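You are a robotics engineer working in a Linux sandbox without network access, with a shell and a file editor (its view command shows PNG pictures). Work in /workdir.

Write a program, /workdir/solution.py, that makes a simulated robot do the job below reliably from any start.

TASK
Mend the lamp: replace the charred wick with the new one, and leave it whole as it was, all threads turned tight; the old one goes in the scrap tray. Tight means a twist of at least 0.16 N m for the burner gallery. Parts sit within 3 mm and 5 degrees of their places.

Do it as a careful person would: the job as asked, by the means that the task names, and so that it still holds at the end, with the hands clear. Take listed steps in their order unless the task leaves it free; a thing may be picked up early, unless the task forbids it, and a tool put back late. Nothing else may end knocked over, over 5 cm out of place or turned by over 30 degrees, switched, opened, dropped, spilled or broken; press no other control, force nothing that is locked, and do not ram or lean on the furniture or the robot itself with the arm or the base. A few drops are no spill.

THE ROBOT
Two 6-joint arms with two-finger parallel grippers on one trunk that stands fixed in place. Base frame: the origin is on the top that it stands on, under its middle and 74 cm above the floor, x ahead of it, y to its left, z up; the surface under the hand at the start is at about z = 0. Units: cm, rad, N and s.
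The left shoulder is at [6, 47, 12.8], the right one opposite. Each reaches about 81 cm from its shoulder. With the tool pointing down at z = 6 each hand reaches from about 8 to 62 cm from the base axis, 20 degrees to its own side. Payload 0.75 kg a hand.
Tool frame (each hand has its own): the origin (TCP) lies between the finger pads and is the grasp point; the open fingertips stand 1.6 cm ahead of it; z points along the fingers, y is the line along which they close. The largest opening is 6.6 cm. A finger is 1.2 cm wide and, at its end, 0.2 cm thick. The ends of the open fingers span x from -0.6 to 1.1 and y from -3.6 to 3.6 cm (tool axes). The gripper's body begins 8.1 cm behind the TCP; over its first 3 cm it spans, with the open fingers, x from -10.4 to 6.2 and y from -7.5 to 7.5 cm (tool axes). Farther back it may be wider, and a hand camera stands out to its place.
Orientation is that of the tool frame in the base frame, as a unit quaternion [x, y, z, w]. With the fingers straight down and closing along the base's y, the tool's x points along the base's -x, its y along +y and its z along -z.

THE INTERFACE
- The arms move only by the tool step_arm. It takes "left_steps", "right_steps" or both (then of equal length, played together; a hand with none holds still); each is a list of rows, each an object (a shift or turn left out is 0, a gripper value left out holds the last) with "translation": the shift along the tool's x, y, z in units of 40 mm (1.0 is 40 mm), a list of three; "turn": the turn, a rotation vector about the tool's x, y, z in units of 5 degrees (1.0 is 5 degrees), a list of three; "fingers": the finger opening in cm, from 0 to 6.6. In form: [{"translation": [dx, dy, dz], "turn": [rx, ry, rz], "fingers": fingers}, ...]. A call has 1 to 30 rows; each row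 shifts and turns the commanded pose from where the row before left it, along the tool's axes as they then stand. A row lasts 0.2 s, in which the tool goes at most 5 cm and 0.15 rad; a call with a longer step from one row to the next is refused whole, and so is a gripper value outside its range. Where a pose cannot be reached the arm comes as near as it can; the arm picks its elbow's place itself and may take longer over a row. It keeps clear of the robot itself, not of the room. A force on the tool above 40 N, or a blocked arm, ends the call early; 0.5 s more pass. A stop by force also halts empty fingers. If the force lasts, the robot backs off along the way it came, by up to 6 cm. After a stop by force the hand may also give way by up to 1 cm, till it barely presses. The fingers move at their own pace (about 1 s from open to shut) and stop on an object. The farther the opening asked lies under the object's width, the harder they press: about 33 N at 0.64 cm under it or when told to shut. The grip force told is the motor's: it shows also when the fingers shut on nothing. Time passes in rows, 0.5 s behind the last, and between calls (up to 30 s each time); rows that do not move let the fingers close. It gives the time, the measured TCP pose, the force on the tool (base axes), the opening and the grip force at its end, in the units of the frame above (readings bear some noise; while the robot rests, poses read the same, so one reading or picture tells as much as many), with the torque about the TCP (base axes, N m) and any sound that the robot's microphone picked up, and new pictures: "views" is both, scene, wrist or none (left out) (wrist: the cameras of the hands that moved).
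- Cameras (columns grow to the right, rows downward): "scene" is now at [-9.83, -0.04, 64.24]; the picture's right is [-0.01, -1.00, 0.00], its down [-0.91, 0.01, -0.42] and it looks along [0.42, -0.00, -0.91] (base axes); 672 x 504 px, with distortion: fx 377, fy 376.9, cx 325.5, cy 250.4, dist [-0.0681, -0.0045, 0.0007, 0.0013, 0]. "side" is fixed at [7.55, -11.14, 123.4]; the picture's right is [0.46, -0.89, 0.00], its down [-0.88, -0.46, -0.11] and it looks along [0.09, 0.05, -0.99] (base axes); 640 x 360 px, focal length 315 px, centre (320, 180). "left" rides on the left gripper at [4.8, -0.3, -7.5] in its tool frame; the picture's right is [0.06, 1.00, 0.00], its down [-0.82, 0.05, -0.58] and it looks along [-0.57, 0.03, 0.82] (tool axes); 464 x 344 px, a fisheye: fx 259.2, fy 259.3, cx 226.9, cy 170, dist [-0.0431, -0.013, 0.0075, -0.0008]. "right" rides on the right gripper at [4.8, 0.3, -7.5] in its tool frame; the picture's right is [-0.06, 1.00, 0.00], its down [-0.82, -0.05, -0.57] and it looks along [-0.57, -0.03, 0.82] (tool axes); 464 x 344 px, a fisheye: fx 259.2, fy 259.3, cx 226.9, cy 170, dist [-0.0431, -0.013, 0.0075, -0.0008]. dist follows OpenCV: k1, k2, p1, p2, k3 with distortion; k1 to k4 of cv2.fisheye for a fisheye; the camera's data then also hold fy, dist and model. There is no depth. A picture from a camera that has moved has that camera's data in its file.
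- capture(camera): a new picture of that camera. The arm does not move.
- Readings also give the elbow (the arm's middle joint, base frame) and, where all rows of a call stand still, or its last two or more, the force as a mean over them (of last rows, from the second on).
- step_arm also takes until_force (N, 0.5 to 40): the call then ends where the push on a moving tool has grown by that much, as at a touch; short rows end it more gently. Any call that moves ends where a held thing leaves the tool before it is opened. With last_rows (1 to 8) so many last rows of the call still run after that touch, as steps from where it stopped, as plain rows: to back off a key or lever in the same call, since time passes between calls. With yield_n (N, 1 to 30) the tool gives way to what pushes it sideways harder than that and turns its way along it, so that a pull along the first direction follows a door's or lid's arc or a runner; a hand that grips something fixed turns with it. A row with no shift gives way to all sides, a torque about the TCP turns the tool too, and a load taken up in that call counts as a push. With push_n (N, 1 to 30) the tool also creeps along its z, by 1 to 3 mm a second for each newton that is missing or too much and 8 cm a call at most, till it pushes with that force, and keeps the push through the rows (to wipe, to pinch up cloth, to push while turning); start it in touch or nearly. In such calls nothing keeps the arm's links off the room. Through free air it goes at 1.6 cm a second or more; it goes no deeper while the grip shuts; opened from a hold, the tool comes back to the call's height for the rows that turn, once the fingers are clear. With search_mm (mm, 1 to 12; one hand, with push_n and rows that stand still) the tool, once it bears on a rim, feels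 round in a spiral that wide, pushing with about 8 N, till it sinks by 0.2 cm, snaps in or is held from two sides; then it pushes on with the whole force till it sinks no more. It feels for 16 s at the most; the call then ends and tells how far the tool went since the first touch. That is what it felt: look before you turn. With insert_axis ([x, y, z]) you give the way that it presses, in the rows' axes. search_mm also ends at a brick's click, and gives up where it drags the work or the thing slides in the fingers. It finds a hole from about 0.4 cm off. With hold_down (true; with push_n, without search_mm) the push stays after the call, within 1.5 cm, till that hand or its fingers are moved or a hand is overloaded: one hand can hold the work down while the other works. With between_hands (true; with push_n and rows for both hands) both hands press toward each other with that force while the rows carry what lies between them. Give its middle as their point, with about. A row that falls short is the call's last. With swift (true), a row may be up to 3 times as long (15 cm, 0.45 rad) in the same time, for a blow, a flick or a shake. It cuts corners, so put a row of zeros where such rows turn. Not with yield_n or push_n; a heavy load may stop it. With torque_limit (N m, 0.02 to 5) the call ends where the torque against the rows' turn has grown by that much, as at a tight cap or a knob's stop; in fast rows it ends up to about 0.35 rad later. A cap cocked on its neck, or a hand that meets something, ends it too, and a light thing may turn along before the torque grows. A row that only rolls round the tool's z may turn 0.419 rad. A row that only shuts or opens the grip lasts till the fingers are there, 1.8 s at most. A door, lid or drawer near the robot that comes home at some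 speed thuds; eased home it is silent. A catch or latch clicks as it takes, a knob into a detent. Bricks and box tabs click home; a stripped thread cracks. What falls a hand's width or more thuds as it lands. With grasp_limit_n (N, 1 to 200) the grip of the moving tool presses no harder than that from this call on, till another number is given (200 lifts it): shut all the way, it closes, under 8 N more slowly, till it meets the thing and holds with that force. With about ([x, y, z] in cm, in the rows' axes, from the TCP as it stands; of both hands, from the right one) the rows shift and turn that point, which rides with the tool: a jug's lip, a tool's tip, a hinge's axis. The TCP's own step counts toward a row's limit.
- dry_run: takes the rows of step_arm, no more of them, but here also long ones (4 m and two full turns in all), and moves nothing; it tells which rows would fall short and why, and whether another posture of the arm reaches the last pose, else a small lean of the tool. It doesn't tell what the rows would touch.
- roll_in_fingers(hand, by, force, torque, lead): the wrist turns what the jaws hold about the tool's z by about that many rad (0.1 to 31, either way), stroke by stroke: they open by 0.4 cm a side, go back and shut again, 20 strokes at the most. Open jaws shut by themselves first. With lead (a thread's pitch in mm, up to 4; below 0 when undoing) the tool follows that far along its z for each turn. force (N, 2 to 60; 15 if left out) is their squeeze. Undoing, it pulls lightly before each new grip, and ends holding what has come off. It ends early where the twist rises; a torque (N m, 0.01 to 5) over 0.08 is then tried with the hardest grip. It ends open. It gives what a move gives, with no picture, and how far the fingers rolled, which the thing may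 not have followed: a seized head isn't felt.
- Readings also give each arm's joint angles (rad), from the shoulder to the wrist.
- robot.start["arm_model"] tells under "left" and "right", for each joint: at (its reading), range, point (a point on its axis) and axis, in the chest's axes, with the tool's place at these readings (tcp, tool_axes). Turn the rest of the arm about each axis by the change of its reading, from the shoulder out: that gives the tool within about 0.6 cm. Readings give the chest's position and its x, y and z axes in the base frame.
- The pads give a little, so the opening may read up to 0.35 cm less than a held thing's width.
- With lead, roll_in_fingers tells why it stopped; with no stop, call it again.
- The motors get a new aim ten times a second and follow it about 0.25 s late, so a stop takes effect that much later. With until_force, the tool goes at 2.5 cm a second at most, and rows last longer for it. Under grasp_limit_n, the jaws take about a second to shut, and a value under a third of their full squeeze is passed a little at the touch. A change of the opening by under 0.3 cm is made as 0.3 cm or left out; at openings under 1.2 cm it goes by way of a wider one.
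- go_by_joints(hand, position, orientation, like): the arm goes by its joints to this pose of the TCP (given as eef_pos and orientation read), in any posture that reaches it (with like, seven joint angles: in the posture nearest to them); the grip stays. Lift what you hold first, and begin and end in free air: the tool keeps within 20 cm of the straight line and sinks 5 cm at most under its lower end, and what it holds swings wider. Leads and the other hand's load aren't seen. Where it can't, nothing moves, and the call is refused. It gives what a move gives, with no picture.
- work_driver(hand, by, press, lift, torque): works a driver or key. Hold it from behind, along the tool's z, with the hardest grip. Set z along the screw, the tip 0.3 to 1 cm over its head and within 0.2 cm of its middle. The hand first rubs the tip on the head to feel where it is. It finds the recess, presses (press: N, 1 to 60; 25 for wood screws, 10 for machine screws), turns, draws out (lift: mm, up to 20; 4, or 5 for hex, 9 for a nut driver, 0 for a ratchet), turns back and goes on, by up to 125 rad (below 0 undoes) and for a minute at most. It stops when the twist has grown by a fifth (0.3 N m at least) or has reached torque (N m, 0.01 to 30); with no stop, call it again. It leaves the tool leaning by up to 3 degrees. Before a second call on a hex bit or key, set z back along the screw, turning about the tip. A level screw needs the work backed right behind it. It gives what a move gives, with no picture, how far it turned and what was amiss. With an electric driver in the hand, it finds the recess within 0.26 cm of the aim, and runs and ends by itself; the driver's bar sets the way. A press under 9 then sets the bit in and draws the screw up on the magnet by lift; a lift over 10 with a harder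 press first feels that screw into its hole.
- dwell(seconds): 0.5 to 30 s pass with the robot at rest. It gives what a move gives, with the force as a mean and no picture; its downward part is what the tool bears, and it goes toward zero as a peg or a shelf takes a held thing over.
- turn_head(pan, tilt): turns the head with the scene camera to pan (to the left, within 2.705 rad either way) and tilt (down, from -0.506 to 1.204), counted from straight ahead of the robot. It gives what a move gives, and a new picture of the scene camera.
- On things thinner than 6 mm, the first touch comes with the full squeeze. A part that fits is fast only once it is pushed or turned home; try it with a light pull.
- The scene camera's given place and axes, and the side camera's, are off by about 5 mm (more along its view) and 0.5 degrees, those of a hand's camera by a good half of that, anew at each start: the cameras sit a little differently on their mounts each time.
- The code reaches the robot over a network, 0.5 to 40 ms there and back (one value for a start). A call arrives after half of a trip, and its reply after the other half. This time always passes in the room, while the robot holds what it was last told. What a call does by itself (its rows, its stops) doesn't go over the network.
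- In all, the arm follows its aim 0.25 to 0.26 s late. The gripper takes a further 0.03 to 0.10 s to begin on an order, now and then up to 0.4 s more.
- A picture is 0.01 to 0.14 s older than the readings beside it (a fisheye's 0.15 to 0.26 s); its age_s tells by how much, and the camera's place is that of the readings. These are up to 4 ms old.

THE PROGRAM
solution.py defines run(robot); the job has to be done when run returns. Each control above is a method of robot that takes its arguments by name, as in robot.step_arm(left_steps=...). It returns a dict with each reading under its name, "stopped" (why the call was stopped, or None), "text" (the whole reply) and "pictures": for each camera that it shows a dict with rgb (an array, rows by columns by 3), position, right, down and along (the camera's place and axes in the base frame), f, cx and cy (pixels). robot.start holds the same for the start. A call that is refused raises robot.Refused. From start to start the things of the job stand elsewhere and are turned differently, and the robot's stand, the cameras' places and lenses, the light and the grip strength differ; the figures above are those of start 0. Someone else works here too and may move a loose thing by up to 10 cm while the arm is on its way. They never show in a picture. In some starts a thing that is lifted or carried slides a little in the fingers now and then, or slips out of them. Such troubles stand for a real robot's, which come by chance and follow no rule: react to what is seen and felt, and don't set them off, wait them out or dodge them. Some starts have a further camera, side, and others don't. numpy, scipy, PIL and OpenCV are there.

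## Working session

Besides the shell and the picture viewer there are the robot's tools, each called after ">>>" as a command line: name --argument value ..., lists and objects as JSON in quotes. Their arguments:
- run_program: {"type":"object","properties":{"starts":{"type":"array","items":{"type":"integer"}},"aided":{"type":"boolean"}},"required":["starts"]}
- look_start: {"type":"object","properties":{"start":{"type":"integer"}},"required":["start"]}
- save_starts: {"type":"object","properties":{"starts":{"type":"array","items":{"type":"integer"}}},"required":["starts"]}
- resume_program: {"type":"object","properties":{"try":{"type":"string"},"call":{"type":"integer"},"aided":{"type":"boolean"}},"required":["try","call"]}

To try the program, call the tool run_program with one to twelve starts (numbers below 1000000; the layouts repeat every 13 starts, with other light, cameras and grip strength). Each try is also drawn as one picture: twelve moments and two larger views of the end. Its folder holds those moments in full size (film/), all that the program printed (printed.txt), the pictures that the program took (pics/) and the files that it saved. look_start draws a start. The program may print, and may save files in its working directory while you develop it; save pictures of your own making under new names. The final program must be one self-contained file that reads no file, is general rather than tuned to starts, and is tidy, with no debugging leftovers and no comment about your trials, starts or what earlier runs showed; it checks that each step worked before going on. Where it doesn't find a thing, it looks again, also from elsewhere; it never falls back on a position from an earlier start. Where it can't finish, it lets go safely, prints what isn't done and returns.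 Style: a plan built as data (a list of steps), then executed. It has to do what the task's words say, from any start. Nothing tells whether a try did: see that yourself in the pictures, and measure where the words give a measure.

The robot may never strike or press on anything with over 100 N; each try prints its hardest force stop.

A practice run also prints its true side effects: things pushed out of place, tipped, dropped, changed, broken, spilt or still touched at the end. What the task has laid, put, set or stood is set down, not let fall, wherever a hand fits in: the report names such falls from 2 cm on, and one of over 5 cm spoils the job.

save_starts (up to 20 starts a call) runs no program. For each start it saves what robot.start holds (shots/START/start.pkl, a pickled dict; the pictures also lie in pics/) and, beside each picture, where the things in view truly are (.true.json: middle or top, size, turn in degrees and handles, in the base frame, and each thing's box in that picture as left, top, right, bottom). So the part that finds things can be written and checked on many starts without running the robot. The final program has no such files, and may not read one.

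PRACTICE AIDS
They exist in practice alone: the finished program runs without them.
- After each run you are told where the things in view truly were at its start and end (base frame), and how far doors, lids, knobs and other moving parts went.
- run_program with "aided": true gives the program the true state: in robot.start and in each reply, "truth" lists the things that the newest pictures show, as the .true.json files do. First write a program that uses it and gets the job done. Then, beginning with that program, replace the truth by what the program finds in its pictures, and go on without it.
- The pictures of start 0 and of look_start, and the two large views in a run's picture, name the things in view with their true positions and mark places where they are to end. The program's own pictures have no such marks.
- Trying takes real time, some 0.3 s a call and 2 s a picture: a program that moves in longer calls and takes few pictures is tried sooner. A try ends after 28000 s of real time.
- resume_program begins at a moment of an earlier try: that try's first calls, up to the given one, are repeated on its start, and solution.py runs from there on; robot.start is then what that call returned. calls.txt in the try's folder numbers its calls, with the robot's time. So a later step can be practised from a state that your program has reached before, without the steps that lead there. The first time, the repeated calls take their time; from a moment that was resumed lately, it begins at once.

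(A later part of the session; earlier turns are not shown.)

>>> run_program --starts '[128,136,137,138,139,140,141,142,143,144,145,146]'

```text
start 128: the program ran to its end; ended at 1431 s after 861 calls; force stops 0; side effects: none; picture: runs/073_start128/film.png
truly, at the start (base frame, cm): lamp base middle [16.4, -13.2, 7.0], turned -89.0 degrees; new wick middle [6.1, -25.1, 1.8], turned -91.0 degrees; lamp chimney middle [16.4, -13.2, 17.9], turned -89.0 degrees; lamp shade middle [16.4, -13.2, 17.3], turned -89.0 degrees; flame spreader middle [16.4, -13.2, 13.9], turned -89.0 degrees; scrap top [19.0, -31.1, 0.4], turned -99.0 degrees; leaflet middle [43.7, -38.0, 13.3], turned -94.0 degrees; scrap tray middle [19.0, -31.1, 1.1], turned -99.0 degrees
truly, at the end (base frame, cm): lamp base middle [16.4, -13.5, 7.0], turned -86.0 degrees; new wick middle [16.4, -13.4, 12.2], turned -107.0 degrees; lamp chimney middle [16.4, -13.4, 17.9], turned -92.0 degrees; lamp shade middle [16.3, -13.5, 17.3], turned -94.0 degrees; burner gallery middle [16.4, -13.5, 11.2], turned -114.0 degrees; flame spreader middle [16.4, -13.5, 13.9], turned -70.0 degrees; charred wick middle [19.2, -30.7, 2.2], turned -109.0 degrees; scrap top [19.0, -31.0, 0.4], turned -99.0 degrees; leaflet middle [43.7, -38.0, 13.3], turned -94.0 degrees; scrap tray middle [19.0, -31.0, 1.1], turned -99.0 degrees
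find the things
gauge the right arm
gauge the left arm
take the shade off
take the chimney off
hold the lamp's foot
pull the flame spreader out
unscrew the burner gallery
put the burner gallery aside
put the charred wick in the scrap tray
fit the new wick
  it sits 0.7 mm and 0.4 degrees off its place
put the burner gallery on
  it sits 0.5 mm and 0.4 degrees off its place
screw the burner gallery tight
  the twist is 0.31 N m; it sits 0.9 mm and 0.5 degrees off its place
press the flame spreader in
  it sits 0.9 mm and 0.9 degrees off its place
let go of the lamp's foot
put the chimney on
  it sits 1.0 mm and 0.1 degrees off its place
put the shade on
  it sits 1.1 mm and 0.4 degrees off its place
see that the charred wick is still in the tray
stand clear
The lamp is mended.

start 136: the program ran to its end; ended at 1446 s after 882 calls; force stops 0; side effects: none; picture: runs/073_start136/film.png
truly, at the start (base frame, cm): lamp base middle [16.2, -2.9, 7.0], turned -82.0 degrees; new wick middle [-3.1, -12.8, 1.8], turned -106.0 degrees; lamp chimney middle [16.2, -2.9, 17.9], turned -82.0 degrees; lamp shade middle [16.2, -2.9, 17.3], turned -82.0 degrees; burner gallery middle [16.2, -2.9, 11.2], turned -82.0 degrees; flame spreader middle [16.2, -2.9, 13.9], turned -82.0 degrees; scrap top [12.3, -20.6, 0.4], turned -91.0 degrees; leaflet middle [40.1, -37.0, 13.3], turned -71.0 degrees; scrap tray middle [12.3, -20.6, 1.1], turned -91.0 degrees; wooden holder middle [12.5, 26.7, 0.8], turned -71.0 degrees
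truly, at the end (base frame, cm): lamp base middle [16.1, -3.2, 7.0], turned -80.0 degrees; new wick middle [16.2, -3.2, 12.2], turned -135.0 degrees; lamp chimney middle [16.2, -3.2, 17.9], turned -83.0 degrees; lamp shade middle [16.3, -3.3, 17.3], turned -83.0 degrees; burner gallery middle [16.1, -3.2, 11.2], turned -134.0 degrees; flame spreader middle [16.1, -3.2, 13.9], turned -82.0 degrees; charred wick middle [12.5, -20.3, 2.2], turned -81.0 degrees; scrap top [12.3, -20.6, 0.4], turned -91.0 degrees; leaflet middle [40.1, -37.0, 13.3], turned -71.0 degrees; wooden holder middle [12.5, 26.7, 0.8], turned -71.0 degrees
find the things
gauge the right arm
gauge the left arm
take the shade off
take the chimney off
hold the lamp's foot
pull the flame spreader out
unscrew the burner gallery
put the burner gallery aside
put the charred wick in the scrap tray
fit the new wick
  it sits 0.7 mm and 0.5 degrees off its place
put the burner gallery on
  it sits 0.4 mm and 0.3 degrees off its place
screw the burner gallery tight
  the twist is 0.79 N m; it sits 0.4 mm and 0.5 degrees off its place
press the flame spreader in
  it sits 1.6 mm and 0.4 degrees off its place
let go of the lamp's foot
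put the chimney on
  it sits 0.5 mm and 0.0 degrees off its place
put the shade on
  it sits 1.6 mm and 0.4 degrees off its place
see that the charred wick is still in the tray
stand clear
The lamp is mended.

start 137: the program ran to its end; ended at 1542 s after 956 calls; force stops 0; side effects: none; picture: runs/073_start137/film.png
truly, at the start (base frame, cm): lamp base middle [16.2, -9.6, 7.0], turned -75.0 degrees; new wick middle [-3.7, -19.5, 1.8], turned -102.0 degrees; lamp chimney middle [16.2, -9.6, 17.9], turned -75.0 degrees; lamp shade middle [16.2, -9.6, 17.3], turned -75.0 degrees; burner gallery middle [16.2, -9.6, 11.2], turned -75.0 degrees; flame spreader middle [16.2, -9.6, 13.9], turned -75.0 degrees; scrap top [12.9, -30.7, 0.4], turned -102.0 degrees; leaflet middle [47.0, -36.1, 13.3], turned -81.0 degrees; scrap tray middle [12.9, -30.7, 1.1], turned -102.0 degrees
truly, at the end (base frame, cm): lamp base middle [16.3, -10.1, 7.0], turned -74.0 degrees; new wick middle [16.4, -10.0, 12.2], turned -136.0 degrees; lamp chimney middle [16.4, -10.1, 17.9], turned -77.0 degrees; lamp shade middle [16.3, -10.0, 17.3], turned -74.0 degrees; burner gallery middle [16.3, -10.1, 11.2], turned -126.0 degrees; flame spreader middle [16.3, -10.1, 13.9], turned -74.0 degrees; charred wick middle [13.5, -30.3, 2.2], turned -81.0 degrees; scrap top [12.9, -30.7, 0.4], turned -102.0 degrees; leaflet middle [47.0, -36.1, 13.3], turned -81.0 degrees; scrap tray middle [12.9, -30.7, 1.1], turned -102.0 degrees
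find the things
gauge the right arm
gauge the left arm
take the shade off
take the chimney off
hold the lamp's foot
pull the flame spreader out
unscrew the burner gallery
put the burner gallery aside
put the charred wick in the scrap tray
fit the new wick
  it sits 0.9 mm and 0.5 degrees off its place
put the burner gallery on
  it sits 0.4 mm and 0.7 degrees off its place
screw the burner gallery tight
  the twist is 1.05 N m; it sits 0.2 mm and 0.5 degrees off its place
press the flame spreader in
  it sits 0.2 mm and 0.9 degrees off its place
let go of the lamp's foot
put the chimney on
  it sits 0.6 mm and 0.2 degrees off its place
put the shade on
  it sits 2.1 mm and 0.2 degrees off its place
  it sits 1.3 mm and 0.4 degrees off its place
see that the charred wick is still in the tray
stand clear
The lamp is mended.

start 138: the program ran to its end; ended at 1475 s after 887 calls; force stops 0; side effects: none; picture: runs/073_start138/film.png
truly, at the start (base frame, cm): lamp base middle [17.4, 2.5, 7.0], turned -109.0 degrees; new wick middle [-2.7, -14.2, 1.8], turned -124.0 degrees; lamp chimney middle [17.4, 2.5, 17.9], turned -109.0 degrees; lamp shade middle [17.4, 2.5, 17.3], turned -109.0 degrees; burner gallery middle [17.4, 2.5, 11.2], turned -109.0 degrees; flame spreader middle [17.4, 2.5, 13.9], turned -109.0 degrees; scrap top [19.4, -19.3, 0.4], turned -76.0 degrees; scrap tray middle [19.4, -19.3, 1.1], turned -76.0 degrees; leaflet middle [40.7, -38.4, 13.3], turned -96.0 degrees; wooden holder middle [-3.2, 15.0, 0.8], turned -65.0 degrees
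truly, at the end (base frame, cm): lamp base middle [18.0, 1.3, 7.0], turned -111.0 degrees; new wick middle [18.1, 1.2, 12.2], turned -180.0 degrees; lamp chimney middle [18.0, 1.3, 17.9], turned -112.0 degrees; lamp shade middle [18.0, 1.5, 17.3], turned -112.0 degrees; burner gallery middle [18.0, 1.3, 11.2], turned -163.0 degrees; flame spreader middle [18.0, 1.3, 13.9], turned -91.0 degrees; charred wick middle [19.6, -19.0, 2.2], turned -123.0 degrees; scrap top [19.4, -19.3, 0.4], turned -76.0 degrees; leaflet middle [40.7, -38.4, 13.3], turned -96.0 degrees
find the things
gauge the right arm
gauge the left arm
take the shade off
take the chimney off
hold the lamp's foot
pull the flame spreader out
unscrew the burner gallery
put the burner gallery aside
put the charred wick in the scrap tray
fit the new wick
  it sits 1.0 mm and 0.5 degrees off its place
put the burner gallery on
  it sits 0.4 mm and 0.3 degrees off its place
screw the burner gallery tight
  the twist is 0.72 N m; it sits 0.7 mm and 0.4 degrees off its place
press the flame spreader in
  it sits 1.4 mm and 0.3 degrees off its place
let go of the lamp's foot
put the chimney on
  it sits 0.8 mm and 0.1 degrees off its place
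put the shade on
  it sits 1.6 mm and 0.3 degrees off its place
see that the charred wick is still in the tray
stand clear
The lamp is mended.

start 139: the program ran to its end; ended at 1741 s after 964 calls; force stops 0; side effects: none; picture: runs/073_start139/film.png
truly, at the start (base frame, cm): lamp base middle [18.7, -0.7, 7.0], turned -67.0 degrees; new wick middle [-0.5, -9.8, 1.8], turned -117.0 degrees; lamp chimney middle [18.7, -0.7, 17.9], turned -67.0 degrees; lamp shade middle [18.7, -0.7, 17.3], turned -67.0 degrees; burner gallery middle [18.7, -0.7, 11.2], turned -67.0 degrees; flame spreader middle [18.7, -0.7, 13.9], turned -67.0 degrees; scrap top [12.5, -23.3, 0.4], turned -81.0 degrees; leaflet middle [40.4, -39.0, 13.3], turned -80.0 degrees; scrap tray middle [12.5, -23.3, 1.1], turned -81.0 degrees; wooden holder middle [1.5, 11.7, 0.8], turned -56.0 degrees
truly, at the end (base frame, cm): lamp base middle [18.7, -0.6, 7.0], turned -67.0 degrees; new wick middle [18.8, -0.6, 12.2], turned -103.0 degrees; lamp chimney middle [18.8, -0.6, 17.9], turned -67.0 degrees; lamp shade middle [18.8, -0.6, 17.3], turned -67.0 degrees; burner gallery middle [18.7, -0.6, 11.2], turned -111.0 degrees; flame spreader middle [18.7, -0.6, 13.9], turned -28.0 degrees; charred wick middle [12.8, -23.4, 2.2], turned -68.0 degrees; scrap top [12.5, -23.2, 0.4], turned -81.0 degrees; leaflet middle [40.4, -39.0, 13.3], turned -80.0 degrees
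find the things
gauge the right arm
gauge the left arm
take the shade off
take the chimney off
hold the lamp's foot
pull the flame spreader out
unscrew the burner gallery
put the burner gallery aside
put the charred wick in the scrap tray
fit the new wick
  it sits 0.6 mm and 0.3 degrees off its place
put the burner gallery on
  it sits 0.2 mm and 0.5 degrees off its place
screw the burner gallery tight
  the twist is 0.31 N m; it sits 0.4 mm and 0.3 degrees off its place
press the flame spreader in
  the flame spreader is no longer before the fingers
  it sits 1.2 mm and 0.5 degrees off its place
let go of the lamp's foot
put the chimney on
  it sits 0.6 mm and 0.1 degrees off its place
put the shade on
  it sits 0.4 mm and 0.5 degrees off its place
see that the charred wick is still in the tray
stand clear
The lamp is mended.

start 140: the program ran to its end; ended at 1477 s after 877 calls; force stops 0; side effects: none; picture: runs/073_start140/film.png
truly, at the start (base frame, cm): lamp base middle [14.4, -5.5, 7.0], turned -89.0 degrees; new wick middle [-7.4, -9.3, 1.8], turned -106.0 degrees; lamp chimney middle [14.4, -5.5, 17.9], turned -89.0 degrees; lamp shade middle [14.4, -5.5, 17.3], turned -89.0 degrees; burner gallery middle [14.4, -5.5, 11.2], turned -89.0 degrees; flame spreader middle [14.4, -5.5, 13.9], turned -89.0 degrees; scrap top [10.9, -26.6, 0.4], turned -98.0 degrees; leaflet middle [37.4, -34.9, 13.3], turned -94.0 degrees; scrap tray middle [10.9, -26.6, 1.1], turned -98.0 degrees
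truly, at the end (base frame, cm): lamp base middle [14.5, -5.4, 7.0], turned -89.0 degrees; new wick middle [14.5, -5.4, 12.2], turned -117.0 degrees; lamp chimney middle [14.5, -5.4, 17.9], turned -89.0 degrees; lamp shade middle [14.6, -5.5, 17.3], turned -90.0 degrees; burner gallery middle [14.5, -5.4, 11.2], turned -157.0 degrees; flame spreader middle [14.5, -5.4, 13.9], turned -69.0 degrees; charred wick middle [11.1, -26.5, 2.2], turned -93.0 degrees; scrap top [11.0, -26.5, 0.4], turned -98.0 degrees; leaflet middle [37.4, -34.9, 13.3], turned -94.0 degrees
find the things
gauge the right arm
gauge the left arm
take the shade off
take the chimney off
hold the lamp's foot
pull the flame spreader out
unscrew the burner gallery
put the burner gallery aside
put the charred wick in the scrap tray
fit the new wick
  it sits 0.7 mm and 0.3 degrees off its place
put the burner gallery on
  it sits 0.3 mm and 0.9 degrees off its place
screw the burner gallery tight
  the twist is 0.40 N m; it sits 0.7 mm and 0.8 degrees off its place
press the flame spreader in
  it sits 1.0 mm and 0.9 degrees off its place
let go of the lamp's foot
put the chimney on
  it sits 0.9 mm and 0.1 degrees off its place
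put the shade on
  it sits 1.0 mm and 0.3 degrees off its place
see that the charred wick is still in the tray
stand clear
The lamp is mended.

start 141: the program ran to its end; ended at 1428 s after 850 calls; force stops 0; side effects: none; picture: runs/073_start141/film.png
truly, at the start (base frame, cm): lamp base middle [16.4, -13.2, 7.0], turned -89.0 degrees; new wick middle [6.1, -25.1, 1.8], turned -91.0 degrees; lamp chimney middle [16.4, -13.2, 17.9], turned -89.0 degrees; lamp shade middle [16.4, -13.2, 17.3], turned -89.0 degrees; burner gallery middle [16.4, -13.2, 11.2], turned -89.0 degrees; flame spreader middle [16.4, -13.2, 13.9], turned -89.0 degrees; scrap top [19.0, -31.1, 0.4], turned -99.0 degrees; leaflet middle [43.7, -38.0, 13.3], turned -94.0 degrees; scrap tray middle [19.0, -31.1, 1.1], turned -99.0 degrees
truly, at the end (base frame, cm): lamp base middle [16.5, -13.2, 7.0], turned -88.0 degrees; new wick middle [16.5, -13.2, 12.2], turned -108.0 degrees; lamp chimney middle [16.5, -13.2, 17.9], turned -89.0 degrees; lamp shade middle [16.5, -13.2, 17.3], turned -93.0 degrees; burner gallery middle [16.5, -13.2, 11.2], turned -104.0 degrees; flame spreader middle [16.5, -13.2, 13.9], turned -88.0 degrees; charred wick middle [19.0, -30.7, 2.2], turned -110.0 degrees; scrap top [19.0, -31.1, 0.4], turned -99.0 degrees; leaflet middle [43.7, -38.0, 13.3], turned -94.0 degrees; scrap tray middle [19.0, -31.1, 1.1], turned -99.0 degrees
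find the things
gauge the right arm
gauge the left arm
take the shade off
take the chimney off
hold the lamp's foot
pull the flame spreader out
unscrew the burner gallery
put the burner gallery aside
put the charred wick in the scrap tray
fit the new wick
  it sits 0.6 mm and 0.6 degrees off its place
put the burner gallery on
  it sits 0.4 mm and 0.5 degrees off its place
screw the burner gallery tight
  the twist is 0.31 N m; it sits 0.4 mm and 0.3 degrees off its place
press the flame spreader in
  it sits 1.4 mm and 0.6 degrees off its place
let go of the lamp's foot
put the chimney on
  it sits 0.6 mm and 0.2 degrees off its place
put the shade on
  it sits 0.4 mm and 0.4 degrees off its place
see that the charred wick is still in the tray
stand clear
The lamp is mended.

start 142: the program ran to its end; ended at 1426 s after 853 calls; force stops 0; side effects: none; picture: runs/073_start142/film.png
truly, at the start (base frame, cm): lamp base middle [18.4, 1.1, 7.0], turned -67.0 degrees; new wick middle [0.6, -18.5, 1.8], turned -81.0 degrees; lamp chimney middle [18.4, 1.1, 17.9], turned -67.0 degrees; lamp shade middle [18.4, 1.1, 17.3], turned -67.0 degrees; burner gallery middle [18.4, 1.1, 11.2], turned -67.0 degrees; flame spreader middle [18.4, 1.1, 13.9], turned -67.0 degrees; scrap top [15.1, -20.6, 0.4], turned -64.0 degrees; leaflet middle [37.5, -37.7, 13.3], turned -97.0 degrees; scrap tray middle [15.1, -20.6, 1.1], turned -64.0 degrees
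truly, at the end (base frame, cm): lamp base middle [18.5, 1.2, 7.0], turned -67.0 degrees; new wick middle [18.5, 1.2, 12.2], turned -68.0 degrees; lamp chimney middle [18.4, 1.2, 17.9], turned -66.0 degrees; lamp shade middle [18.5, 1.2, 17.3], turned -68.0 degrees; burner gallery middle [18.5, 1.2, 11.2], turned -95.0 degrees; flame spreader middle [18.5, 1.2, 13.9], turned -68.0 degrees; charred wick middle [15.5, -20.5, 2.2], turned -73.0 degrees; scrap top [15.1, -20.6, 0.4], turned -64.0 degrees; leaflet middle [37.5, -37.7, 13.3], turned -97.0 degrees
find the things
gauge the right arm
gauge the left arm
take the shade off
take the chimney off
hold the lamp's foot
pull the flame spreader out
unscrew the burner gallery
put the burner gallery aside
put the charred wick in the scrap tray
fit the new wick
  it sits 1.6 mm and 0.6 degrees off its place
put the burner gallery on
  it sits 0.2 mm and 0.5 degrees off its place
screw the burner gallery tight
  the twist is 0.48 N m; it sits 0.6 mm and 0.4 degrees off its place
press the flame spreader in
  it sits 1.2 mm and 0.2 degrees off its place
let go of the lamp's foot
put the chimney on
  it sits 1.0 mm and 0.1 degrees off its place
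put the shade on
  it sits 1.4 mm and 0.2 degrees off its place
see that the charred wick is still in the tray
stand clear
The lamp is mended.

start 143: the program ran to its end; ended at 1495 s after 894 calls; force stops 0; side effects: none; picture: runs/073_start143/film.png
truly, at the start (base frame, cm): lamp base middle [17.8, -1.2, 7.0], turned -109.0 degrees; new wick middle [1.2, -15.1, 1.8], turned -102.0 degrees; lamp chimney middle [17.8, -1.2, 17.9], turned -109.0 degrees; lamp shade middle [17.8, -1.2, 17.3], turned -109.0 degrees; flame spreader middle [17.8, -1.2, 13.9], turned -109.0 degrees; scrap top [10.9, -23.5, 0.4], turned -89.0 degrees; leaflet middle [38.3, -39.1, 13.3], turned -102.0 degrees; scrap tray middle [10.9, -23.5, 1.1], turned -89.0 degrees
truly, at the end (base frame, cm): lamp base middle [17.7, -1.0, 7.0], turned -109.0 degrees; new wick middle [17.7, -1.0, 12.2], turned 170.0 degrees; lamp chimney middle [17.7, -0.9, 17.9], turned -110.0 degrees; lamp shade middle [17.7, -0.9, 17.3], turned -110.0 degrees; burner gallery middle [17.7, -1.0, 11.2], turned -139.0 degrees; flame spreader middle [17.7, -1.0, 13.9], turned -112.0 degrees; charred wick middle [11.5, -23.3, 2.2], turned -104.0 degrees; scrap top [10.9, -23.5, 0.4], turned -89.0 degrees; leaflet middle [38.3, -39.1, 13.3], turned -102.0 degrees
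find the things
gauge the right arm
gauge the left arm
take the shade off
take the chimney off
hold the lamp's foot
pull the flame spreader out
unscrew the burner gallery
put the burner gallery aside
put the charred wick in the scrap tray
fit the new wick
  it sits 0.2 mm and 0.2 degrees off its place
put the burner gallery on
  it sits 0.2 mm and 0.3 degrees off its place
screw the burner gallery tight
  the twist is 0.31 N m; it sits 0.3 mm and 0.7 degrees off its place
press the flame spreader in
  it sits 0.8 mm and 1.0 degrees off its place
let go of the lamp's foot
put the chimney on
  it sits 0.8 mm and 0.3 degrees off its place
put the shade on
  it sits 1.2 mm and 0.8 degrees off its place
see that the charred wick is still in the tray
stand clear
The lamp is mended.

start 144: the program ran to its end; ended at 1840 s after 993 calls; force stops 0; side effects: none; picture: runs/073_start144/film.png
truly, at the start (base frame, cm): lamp base middle [17.1, -6.9, 7.0], turned -99.0 degrees; new wick middle [-2.1, -18.0, 1.8], turned -76.0 degrees; lamp chimney middle [17.1, -6.9, 17.9], turned -99.0 degrees; lamp shade middle [17.1, -6.9, 17.3], turned -99.0 degrees; flame spreader middle [17.1, -6.9, 13.9], turned -99.0 degrees; scrap top [21.6, -27.3, 0.4], turned -114.0 degrees; leaflet middle [45.0, -33.7, 13.3], turned -78.0 degrees; scrap tray middle [21.6, -27.3, 1.1], turned -114.0 degrees
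truly, at the end (base frame, cm): lamp base middle [17.1, -6.8, 7.0], turned -99.0 degrees; new wick middle [17.1, -6.9, 12.2], turned -106.0 degrees; lamp chimney middle [17.1, -6.8, 17.9], turned -97.0 degrees; lamp shade middle [17.1, -6.8, 17.3], turned -94.0 degrees; burner gallery middle [17.1, -6.8, 11.2], turned -127.0 degrees; flame spreader middle [17.1, -6.8, 13.9], turned 18.0 degrees; charred wick middle [21.9, -27.0, 2.2], turned -122.0 degrees; scrap top [21.6, -27.3, 0.4], turned -114.0 degrees; leaflet middle [45.0, -33.7, 13.3], turned -78.0 degrees; scrap tray middle [21.6, -27.3, 1.1], turned -114.0 degrees
find the things
gauge the right arm
gauge the left arm
take the shade off
take the chimney off
hold the lamp's foot
pull the flame spreader out
unscrew the burner gallery
put the burner gallery aside
put the charred wick in the scrap tray
fit the new wick
  it sits 1.2 mm and 0.4 degrees off its place
put the burner gallery on
  it sits 0.3 mm and 0.7 degrees off its place
screw the burner gallery tight
  the twist is 0.30 N m; it sits 1.1 mm and 0.6 degrees off its place
press the flame spreader in
  it sits 0.6 mm and 0.9 degrees off its place
let go of the lamp's foot
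put the chimney on
  it sits 0.9 mm and 0.4 degrees off its place
put the shade on
  it sits 0.3 mm and 0.5 degrees off its place
see that the charred wick is still in the tray
stand clear
The lamp is mended.

start 145: the program ran to its end; ended at 1427 s after 853 calls; force stops 0; side effects: none; picture: runs/073_start145/film.png
truly, at the start (base frame, cm): lamp base middle [18.0, -8.8, 7.0], turned -88.0 degrees; new wick middle [4.2, -13.9, 1.8], turned -99.0 degrees; lamp chimney middle [18.0, -8.8, 17.9], turned -88.0 degrees; lamp shade middle [18.0, -8.8, 17.3], turned -88.0 degrees; burner gallery middle [18.0, -8.8, 11.2], turned -88.0 degrees; flame spreader middle [18.0, -8.8, 13.9], turned -88.0 degrees; scrap top [14.4, -28.4, 0.4], turned -76.0 degrees; leaflet middle [50.6, -39.8, 13.3], turned -91.0 degrees; scrap tray middle [14.4, -28.4, 1.1], turned -76.0 degrees
truly, at the end (base frame, cm): lamp base middle [17.8, -9.4, 7.0], turned -85.0 degrees; new wick middle [17.9, -9.4, 12.2], turned -79.0 degrees; lamp chimney middle [17.9, -9.3, 17.9], turned -92.0 degrees; lamp shade middle [18.0, -9.4, 17.3], turned -93.0 degrees; burner gallery middle [17.8, -9.4, 11.2], turned -114.0 degrees; flame spreader middle [17.8, -9.4, 13.9], turned -88.0 degrees; charred wick middle [14.7, -28.4, 2.2], turned -93.0 degrees; scrap top [14.4, -28.4, 0.4], turned -76.0 degrees; leaflet middle [50.6, -39.8, 13.3], turned -91.0 degrees; scrap tray middle [14.4, -28.4, 1.1], turned -76.0 degrees
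find the things
gauge the right arm
gauge the left arm
take the shade off
take the chimney off
hold the lamp's foot
pull the flame spreader out
unscrew the burner gallery
put the burner gallery aside
put the charred wick in the scrap tray
fit the new wick
  it sits 1.2 mm and 0.5 degrees off its place
put the burner gallery on
  it sits 0.3 mm and 0.6 degrees off its place
screw the burner gallery tight
  the twist is 0.30 N m; it sits 0.4 mm and 0.0 degrees off its place
press the flame spreader in
  it sits 1.2 mm and 1.1 degrees off its place
let go of the lamp's foot
put the chimney on
  it sits 0.8 mm and 0.2 degrees off its place
put the shade on
  it sits 1.3 mm and 0.2 degrees off its place
see that the charred wick is still in the tray
stand clear
The lamp is mended.

start 146: the program ran to its end; ended at 1558 s after 914 calls; force stops 0; side effects: none; picture: runs/073_start146/film.png
truly, at the start (base frame, cm): lamp base middle [19.1, -0.7, 7.0], turned -73.0 degrees; new wick middle [1.4, -8.6, 1.8], turned -101.0 degrees; lamp chimney middle [19.1, -0.7, 17.9], turned -73.0 degrees; lamp shade middle [19.1, -0.7, 17.3], turned -73.0 degrees; burner gallery middle [19.1, -0.7, 11.2], turned -73.0 degrees; flame spreader middle [19.1, -0.7, 13.9], turned -73.0 degrees; scrap top [12.9, -20.6, 0.4], turned -107.0 degrees; leaflet middle [39.9, -39.5, 13.3], turned -87.0 degrees; scrap tray middle [12.9, -20.6, 1.1], turned -107.0 degrees; wooden holder middle [13.3, 26.4, 0.8], turned -114.0 degrees
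truly, at the end (base frame, cm): lamp base middle [19.3, -1.4, 7.0], turned -75.0 degrees; new wick middle [19.3, -1.4, 12.2], turned -123.0 degrees; lamp chimney middle [19.3, -1.3, 17.9], turned -75.0 degrees; lamp shade middle [19.3, -1.4, 17.3], turned -73.0 degrees; burner gallery middle [19.3, -1.4, 11.2], turned -146.0 degrees; flame spreader middle [19.3, -1.4, 13.9], turned -73.0 degrees; charred wick middle [13.0, -20.5, 2.2], turned -69.0 degrees; scrap top [12.9, -20.6, 0.4], turned -107.0 degrees; leaflet middle [39.9, -39.5, 13.3], turned -87.0 degrees; wooden holder middle [13.3, 26.4, 0.8], turned -114.0 degrees
find the things
gauge the right arm
gauge the left arm
take the shade off
take the chimney off
hold the lamp's foot
pull the flame spreader out
unscrew the burner gallery
put the burner gallery aside
put the charred wick in the scrap tray
fit the new wick
  it sits 0.6 mm and 0.5 degrees off its place
put the burner gallery on
  it sits 0.3 mm and 0.6 degrees off its place
screw the burner gallery tight
  the twist is 0.30 N m; it sits 0.6 mm and 0.3 degrees off its place
press the flame spreader in
  it sits 1.0 mm and 0.5 degrees off its place
let go of the lamp's foot
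put the chimney on
  it sits 0.9 mm and 0.1 degrees off its place
put the shade on
  the right arm was stopped: stopped in row 4 (right hand): the held thing left the tool; the commanded pose is now the measured one
  it sits 0.9 mm and 0.4 degrees off its place
see that the charred wick is still in the tray
stand clear
The lamp is mended.
```

View /workdir/runs/073_start146/film.png

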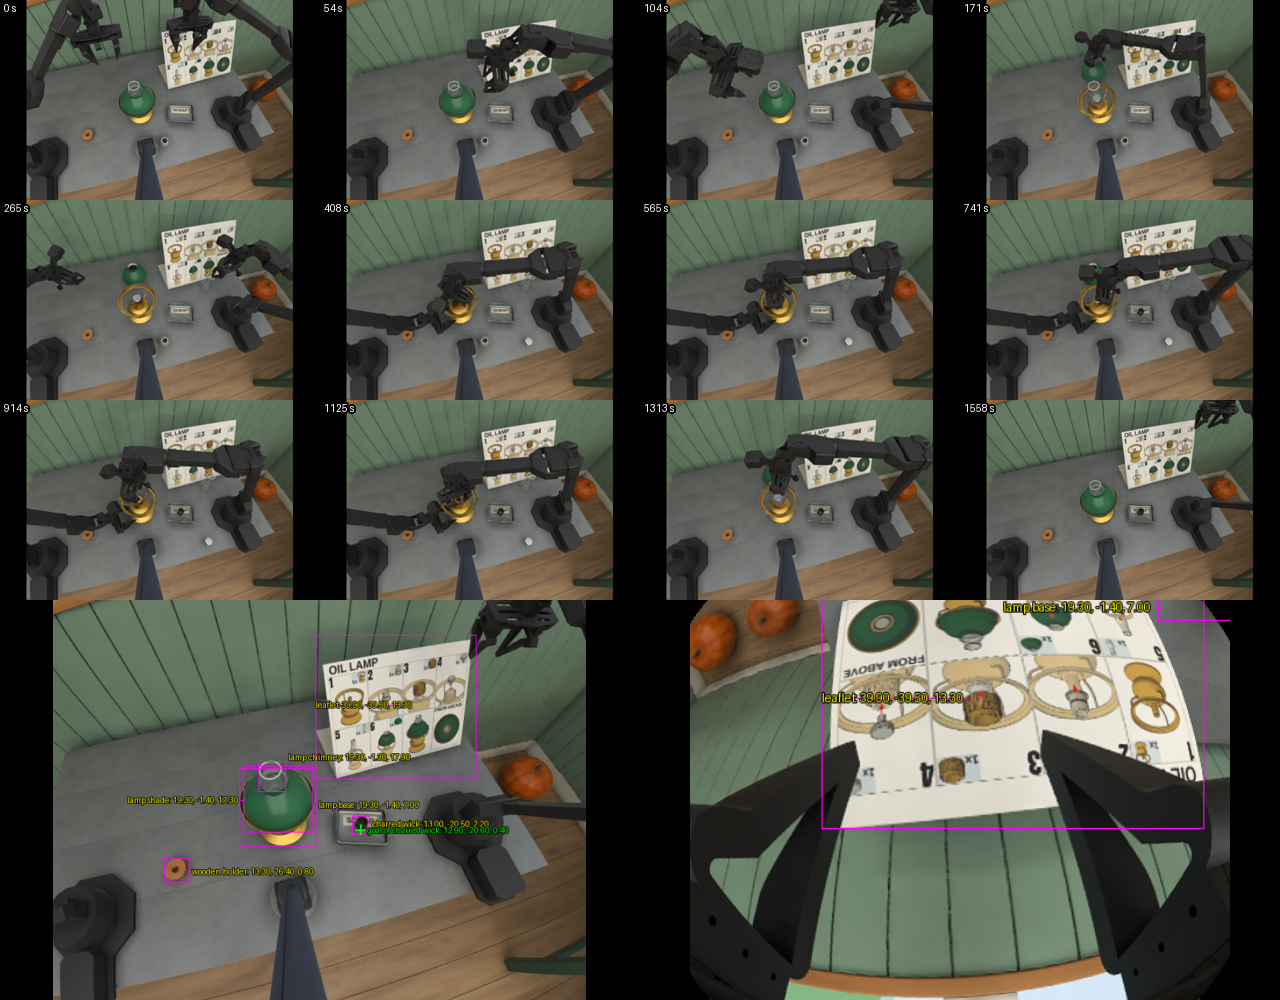

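```bash
cd /workdir && grep -h -o "the twist is [0-9.]*" runs/0[5-7]*/printed.txt | awk '{print $4}' | sort -n | tr '\n' ' '; echo; grep -n "^TIGHT" -A1 src/*.py; grep -n -i "left the tool\|heard\|thud\|crack" runs/073_start1{39,44,46}/calls.txt | cut -c1-260 | head -20; head -5 runs/073_start146/calls.txt | cut -c1-300; cat dev/pv.py
```

```text
0.30 0.30 0.30 0.30 0.30 0.30 0.30 0.30 0.30 0.30 0.30 0.30 0.30 0.30 0.31 0.31 0.31 0.31 0.31 0.31 0.31 0.31 0.31 0.31 0.31 0.31 0.31 0.32 0.32 0.32 0.32 0.32 0.32 0.32 0.32 0.32 0.32 0.33 0.33 0.33 0.35 0.36 0.39 0.40 0.40 0.45 0.47 0.48 0.49 0.49 0.50 0.51 0.55 0.57 0.63 0.68 0.72 0.73 0.78 0.79 0.81 0.86 0.89 1.05 
src/c_things.py:78:TIGHT = 0.30          # N m above the running twist; the job asks for 0.16
src/c_things.py-79-
1 6.4 s go_by_joints
2 7.1 s step_arm
3 8.0 s step_arm
4 14.5 s step_arm
5 21.1 s step_arm
from lib import *
ims=[]
for k in sys.argv[1:]:
    if '/' in k: d=rdir(k); continue
    f=glob.glob(f'{d}/pics/{int(k):03d}_*.png')[0]; im=cv2.imread(f)
    im=im[::-1,::-1].copy() if 'right' in f.split('/')[-1] or 'left' in f.split('/')[-1] else cv2.resize(im,(464,344),interpolation=cv2.INTER_AREA)
    ims.append(label(im,d.split('start')[-1]+' '+f.split('/')[-1]))
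montage(ims,3)
```

View /workdir/runs/073_start144/film.png

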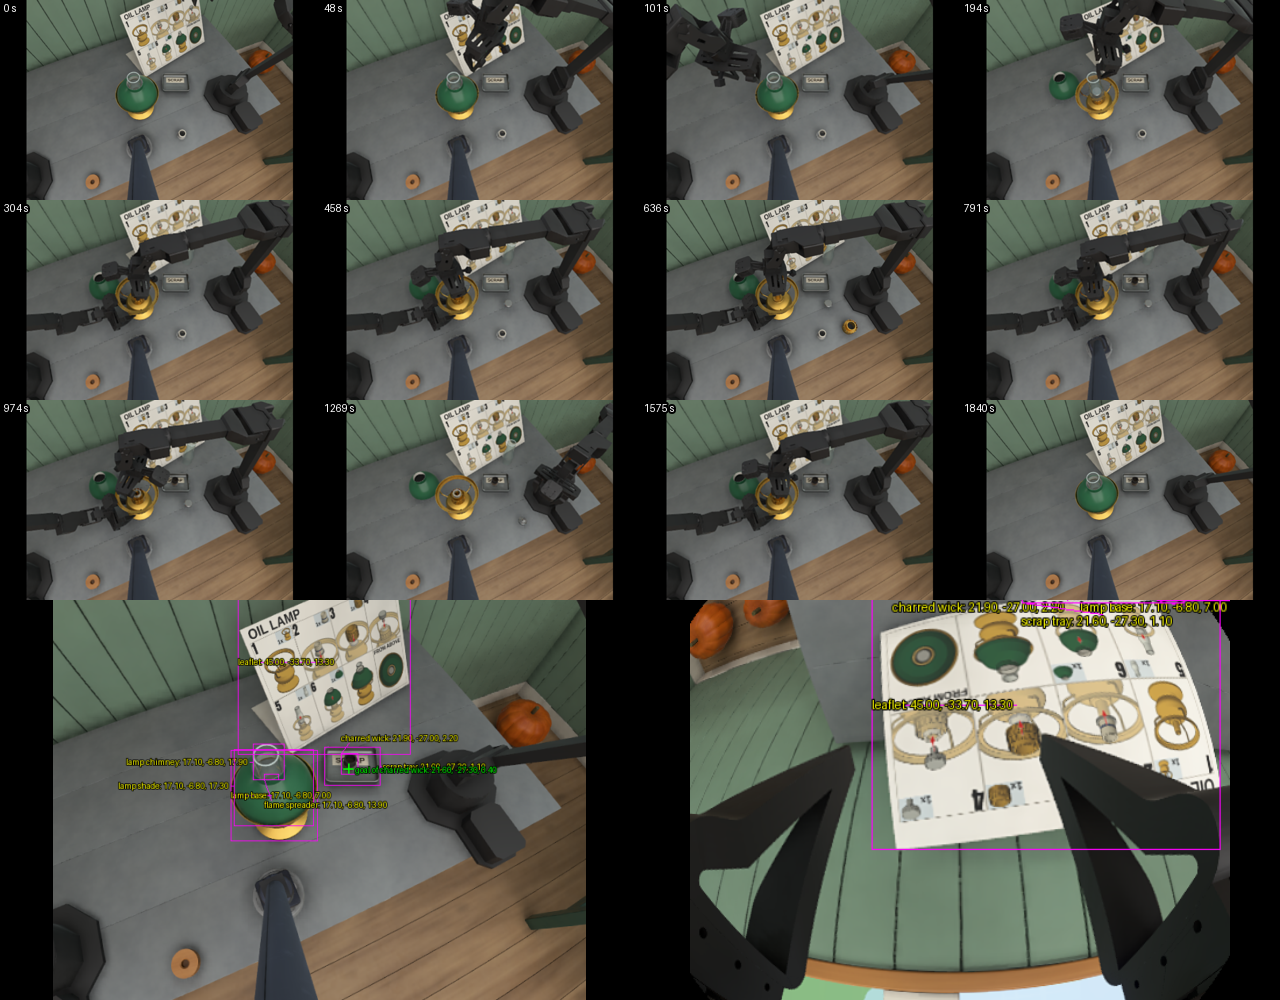

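```bash
cd /workdir && for s in 139 144 141; do echo == $s; ls runs/073_start$s/pics/*.png | wc -l; awk '{t=$2; if (t-p>22) printf "%s(%d:%.0fs) ", $1, t, t-p; p=t} END{print ""}' runs/073_start$s/calls.txt; done; ls runs/073_start144/pics/*.png | xargs -n1 basename | tr '\n' ' '
```

```text
== 139
94
689(1278:23s) 
== 144
97
670(1262:27s) 
== 141
78

000_left.png 000_right.png 000_scene.png 000_side.png 012_scene.png 016_right.png 019_right.png 021_right.png 025_right.png 028_right.png 035_left.png 039_left.png 041_left.png 045_left.png 048_left.png 055_right.png 075_right.png 076_scene.png 080_right.png 101_right.png 104_right.png 1051_right.png 1053_right.png 120_right.png 121_scene.png 125_right.png 141_right.png 147_left.png 162_right.png 177_right.png 178_scene.png 181_right.png 197_right.png 202_right.png 235_right.png 263_right.png 292_right.png 317_right.png 318_scene.png 322_right.png 338_right.png 341_right.png 344_right.png 358_right.png 359_scene.png 362_right.png 379_right.png 383_right.png 386_right.png 392_right.png 395_right.png 429_right.png 433_right.png 436_right.png 441_right.png 444_right.png 483_right.png 486_right.png 535_right.png 585_right.png 634_right.png 688_right.png 692_right.png 706_right.png 709_right.png 713_right.png 717_right.png 720_right.png 724_right.png 728_right.png 731_right.png 735_right.png 738_right.png 746_right.png 750_right.png 777_right.png 780_right.png 783_right.png 787_right.png 796_right.png 799_right.png 827_right.png 830_right.png 838_right.png 843_left.png 860_right.png 891_right.png 901_right.png 903_right.png 908_right.png 911_right.png 951_right.png 953_right.png 959_right.png 970_right.png 973_right.png 975_right.png 
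```

```bash
cd /workdir/dev && ls ../runs/073_start139/pics/*.png | xargs -n1 basename | tr '\n' ' ' | cut -c900-; python pv.py 73/144 197 688 692 706 709 746 750 777 780 && cp ../view/a.png ../view/r144.png
```

```text
.png 715_right.png 724_right.png 727_right.png 731_right.png 735_right.png 738_right.png 742_right.png 745_right.png 749_right.png 753_right.png 757_right.png 766_right.png 772_right.png 797_right.png 800_right.png 805_right.png 811_left.png 828_right.png 858_right.png 869_right.png 873_right.png 879_right.png 882_right.png 924_right.png 926_right.png 928_right.png 938_right.png 941_right.png 944_right.png 
```

View /workdir/view/r144.png

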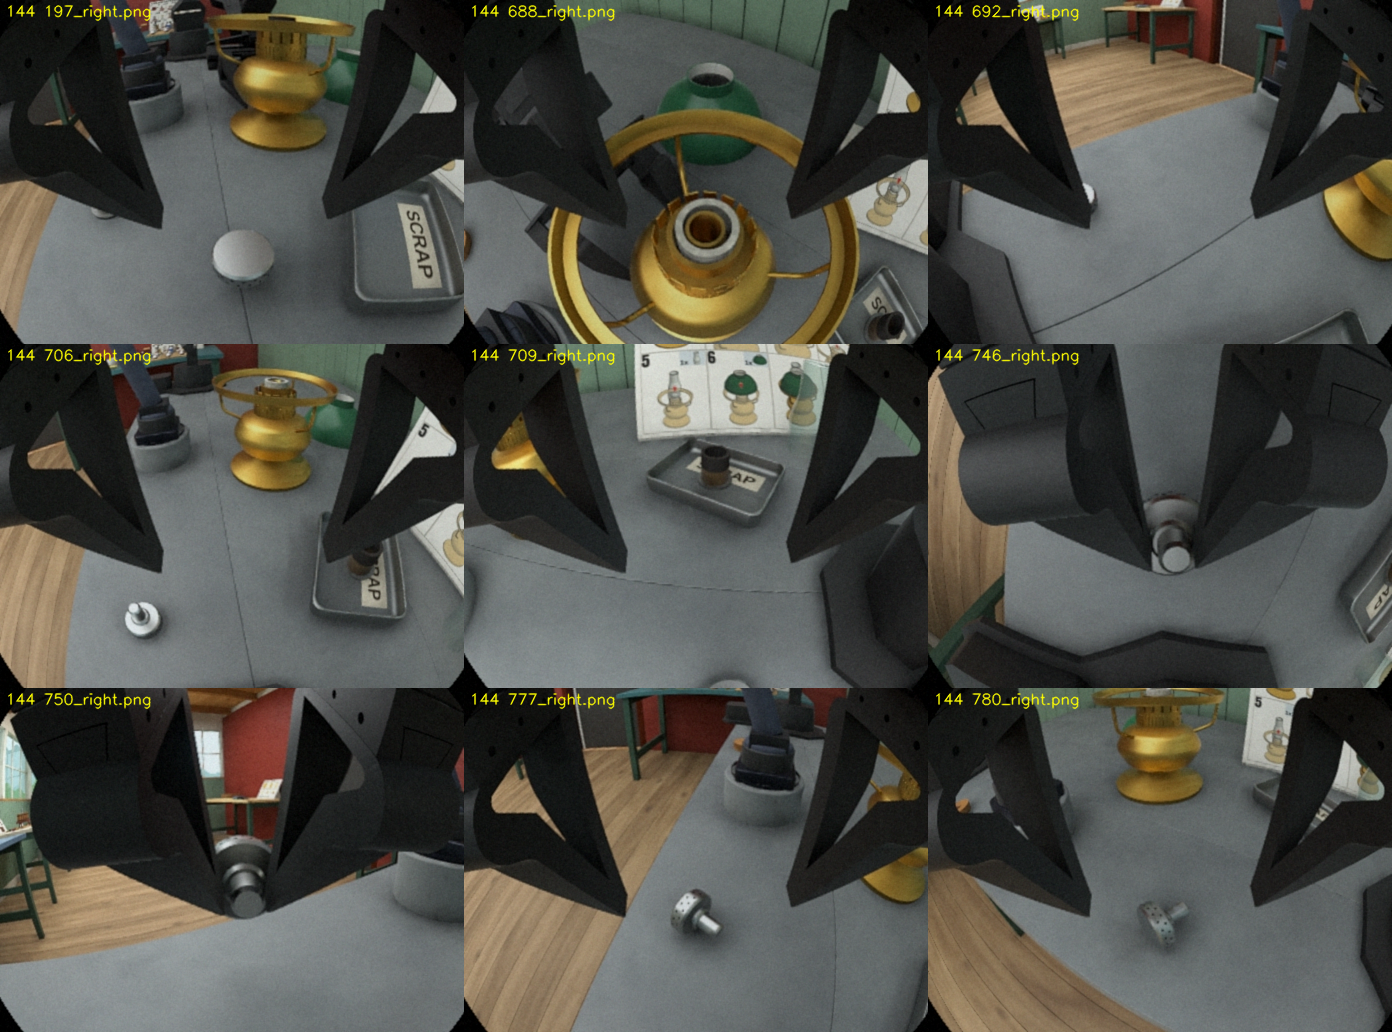

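```bash
cd /workdir/dev && ls ../runs/073_start139/pics/*.png | xargs -n1 basename | sort -n | tr '\n' ' ' | sed 's/_right.png//g' | cut -c150-; echo; L=$(ls ../runs/073_start139/pics/*_right.png | xargs -n1 basename | sort -n | cut -d_ -f1 | awk '$1+0>=670 && $1+0<=727' | tail -6 | tr '\n' ' '); echo $L; python pv.py 73/139 $L && cp ../view/a.png ../view/r139.png
```

```text
9 080_scene.png 084 103 105 121 122_scene.png 126 143 149_left.png 167 186 187_scene.png 190 207 212 241 270 300 326 327_scene.png 331 348 351 354 371 372_scene.png 375 393 397 402 408 412 448 450 452 458 461 500 504 553 603 653 704 707 710 713_scene.png 715 724 727 731 735 738 742 745 749 753 757 766 772 797 800 805 811_left.png 828 858 869 873 879 882 924 926 928 938 941 944 1020 1022 

704 707 710 715 724 727
```

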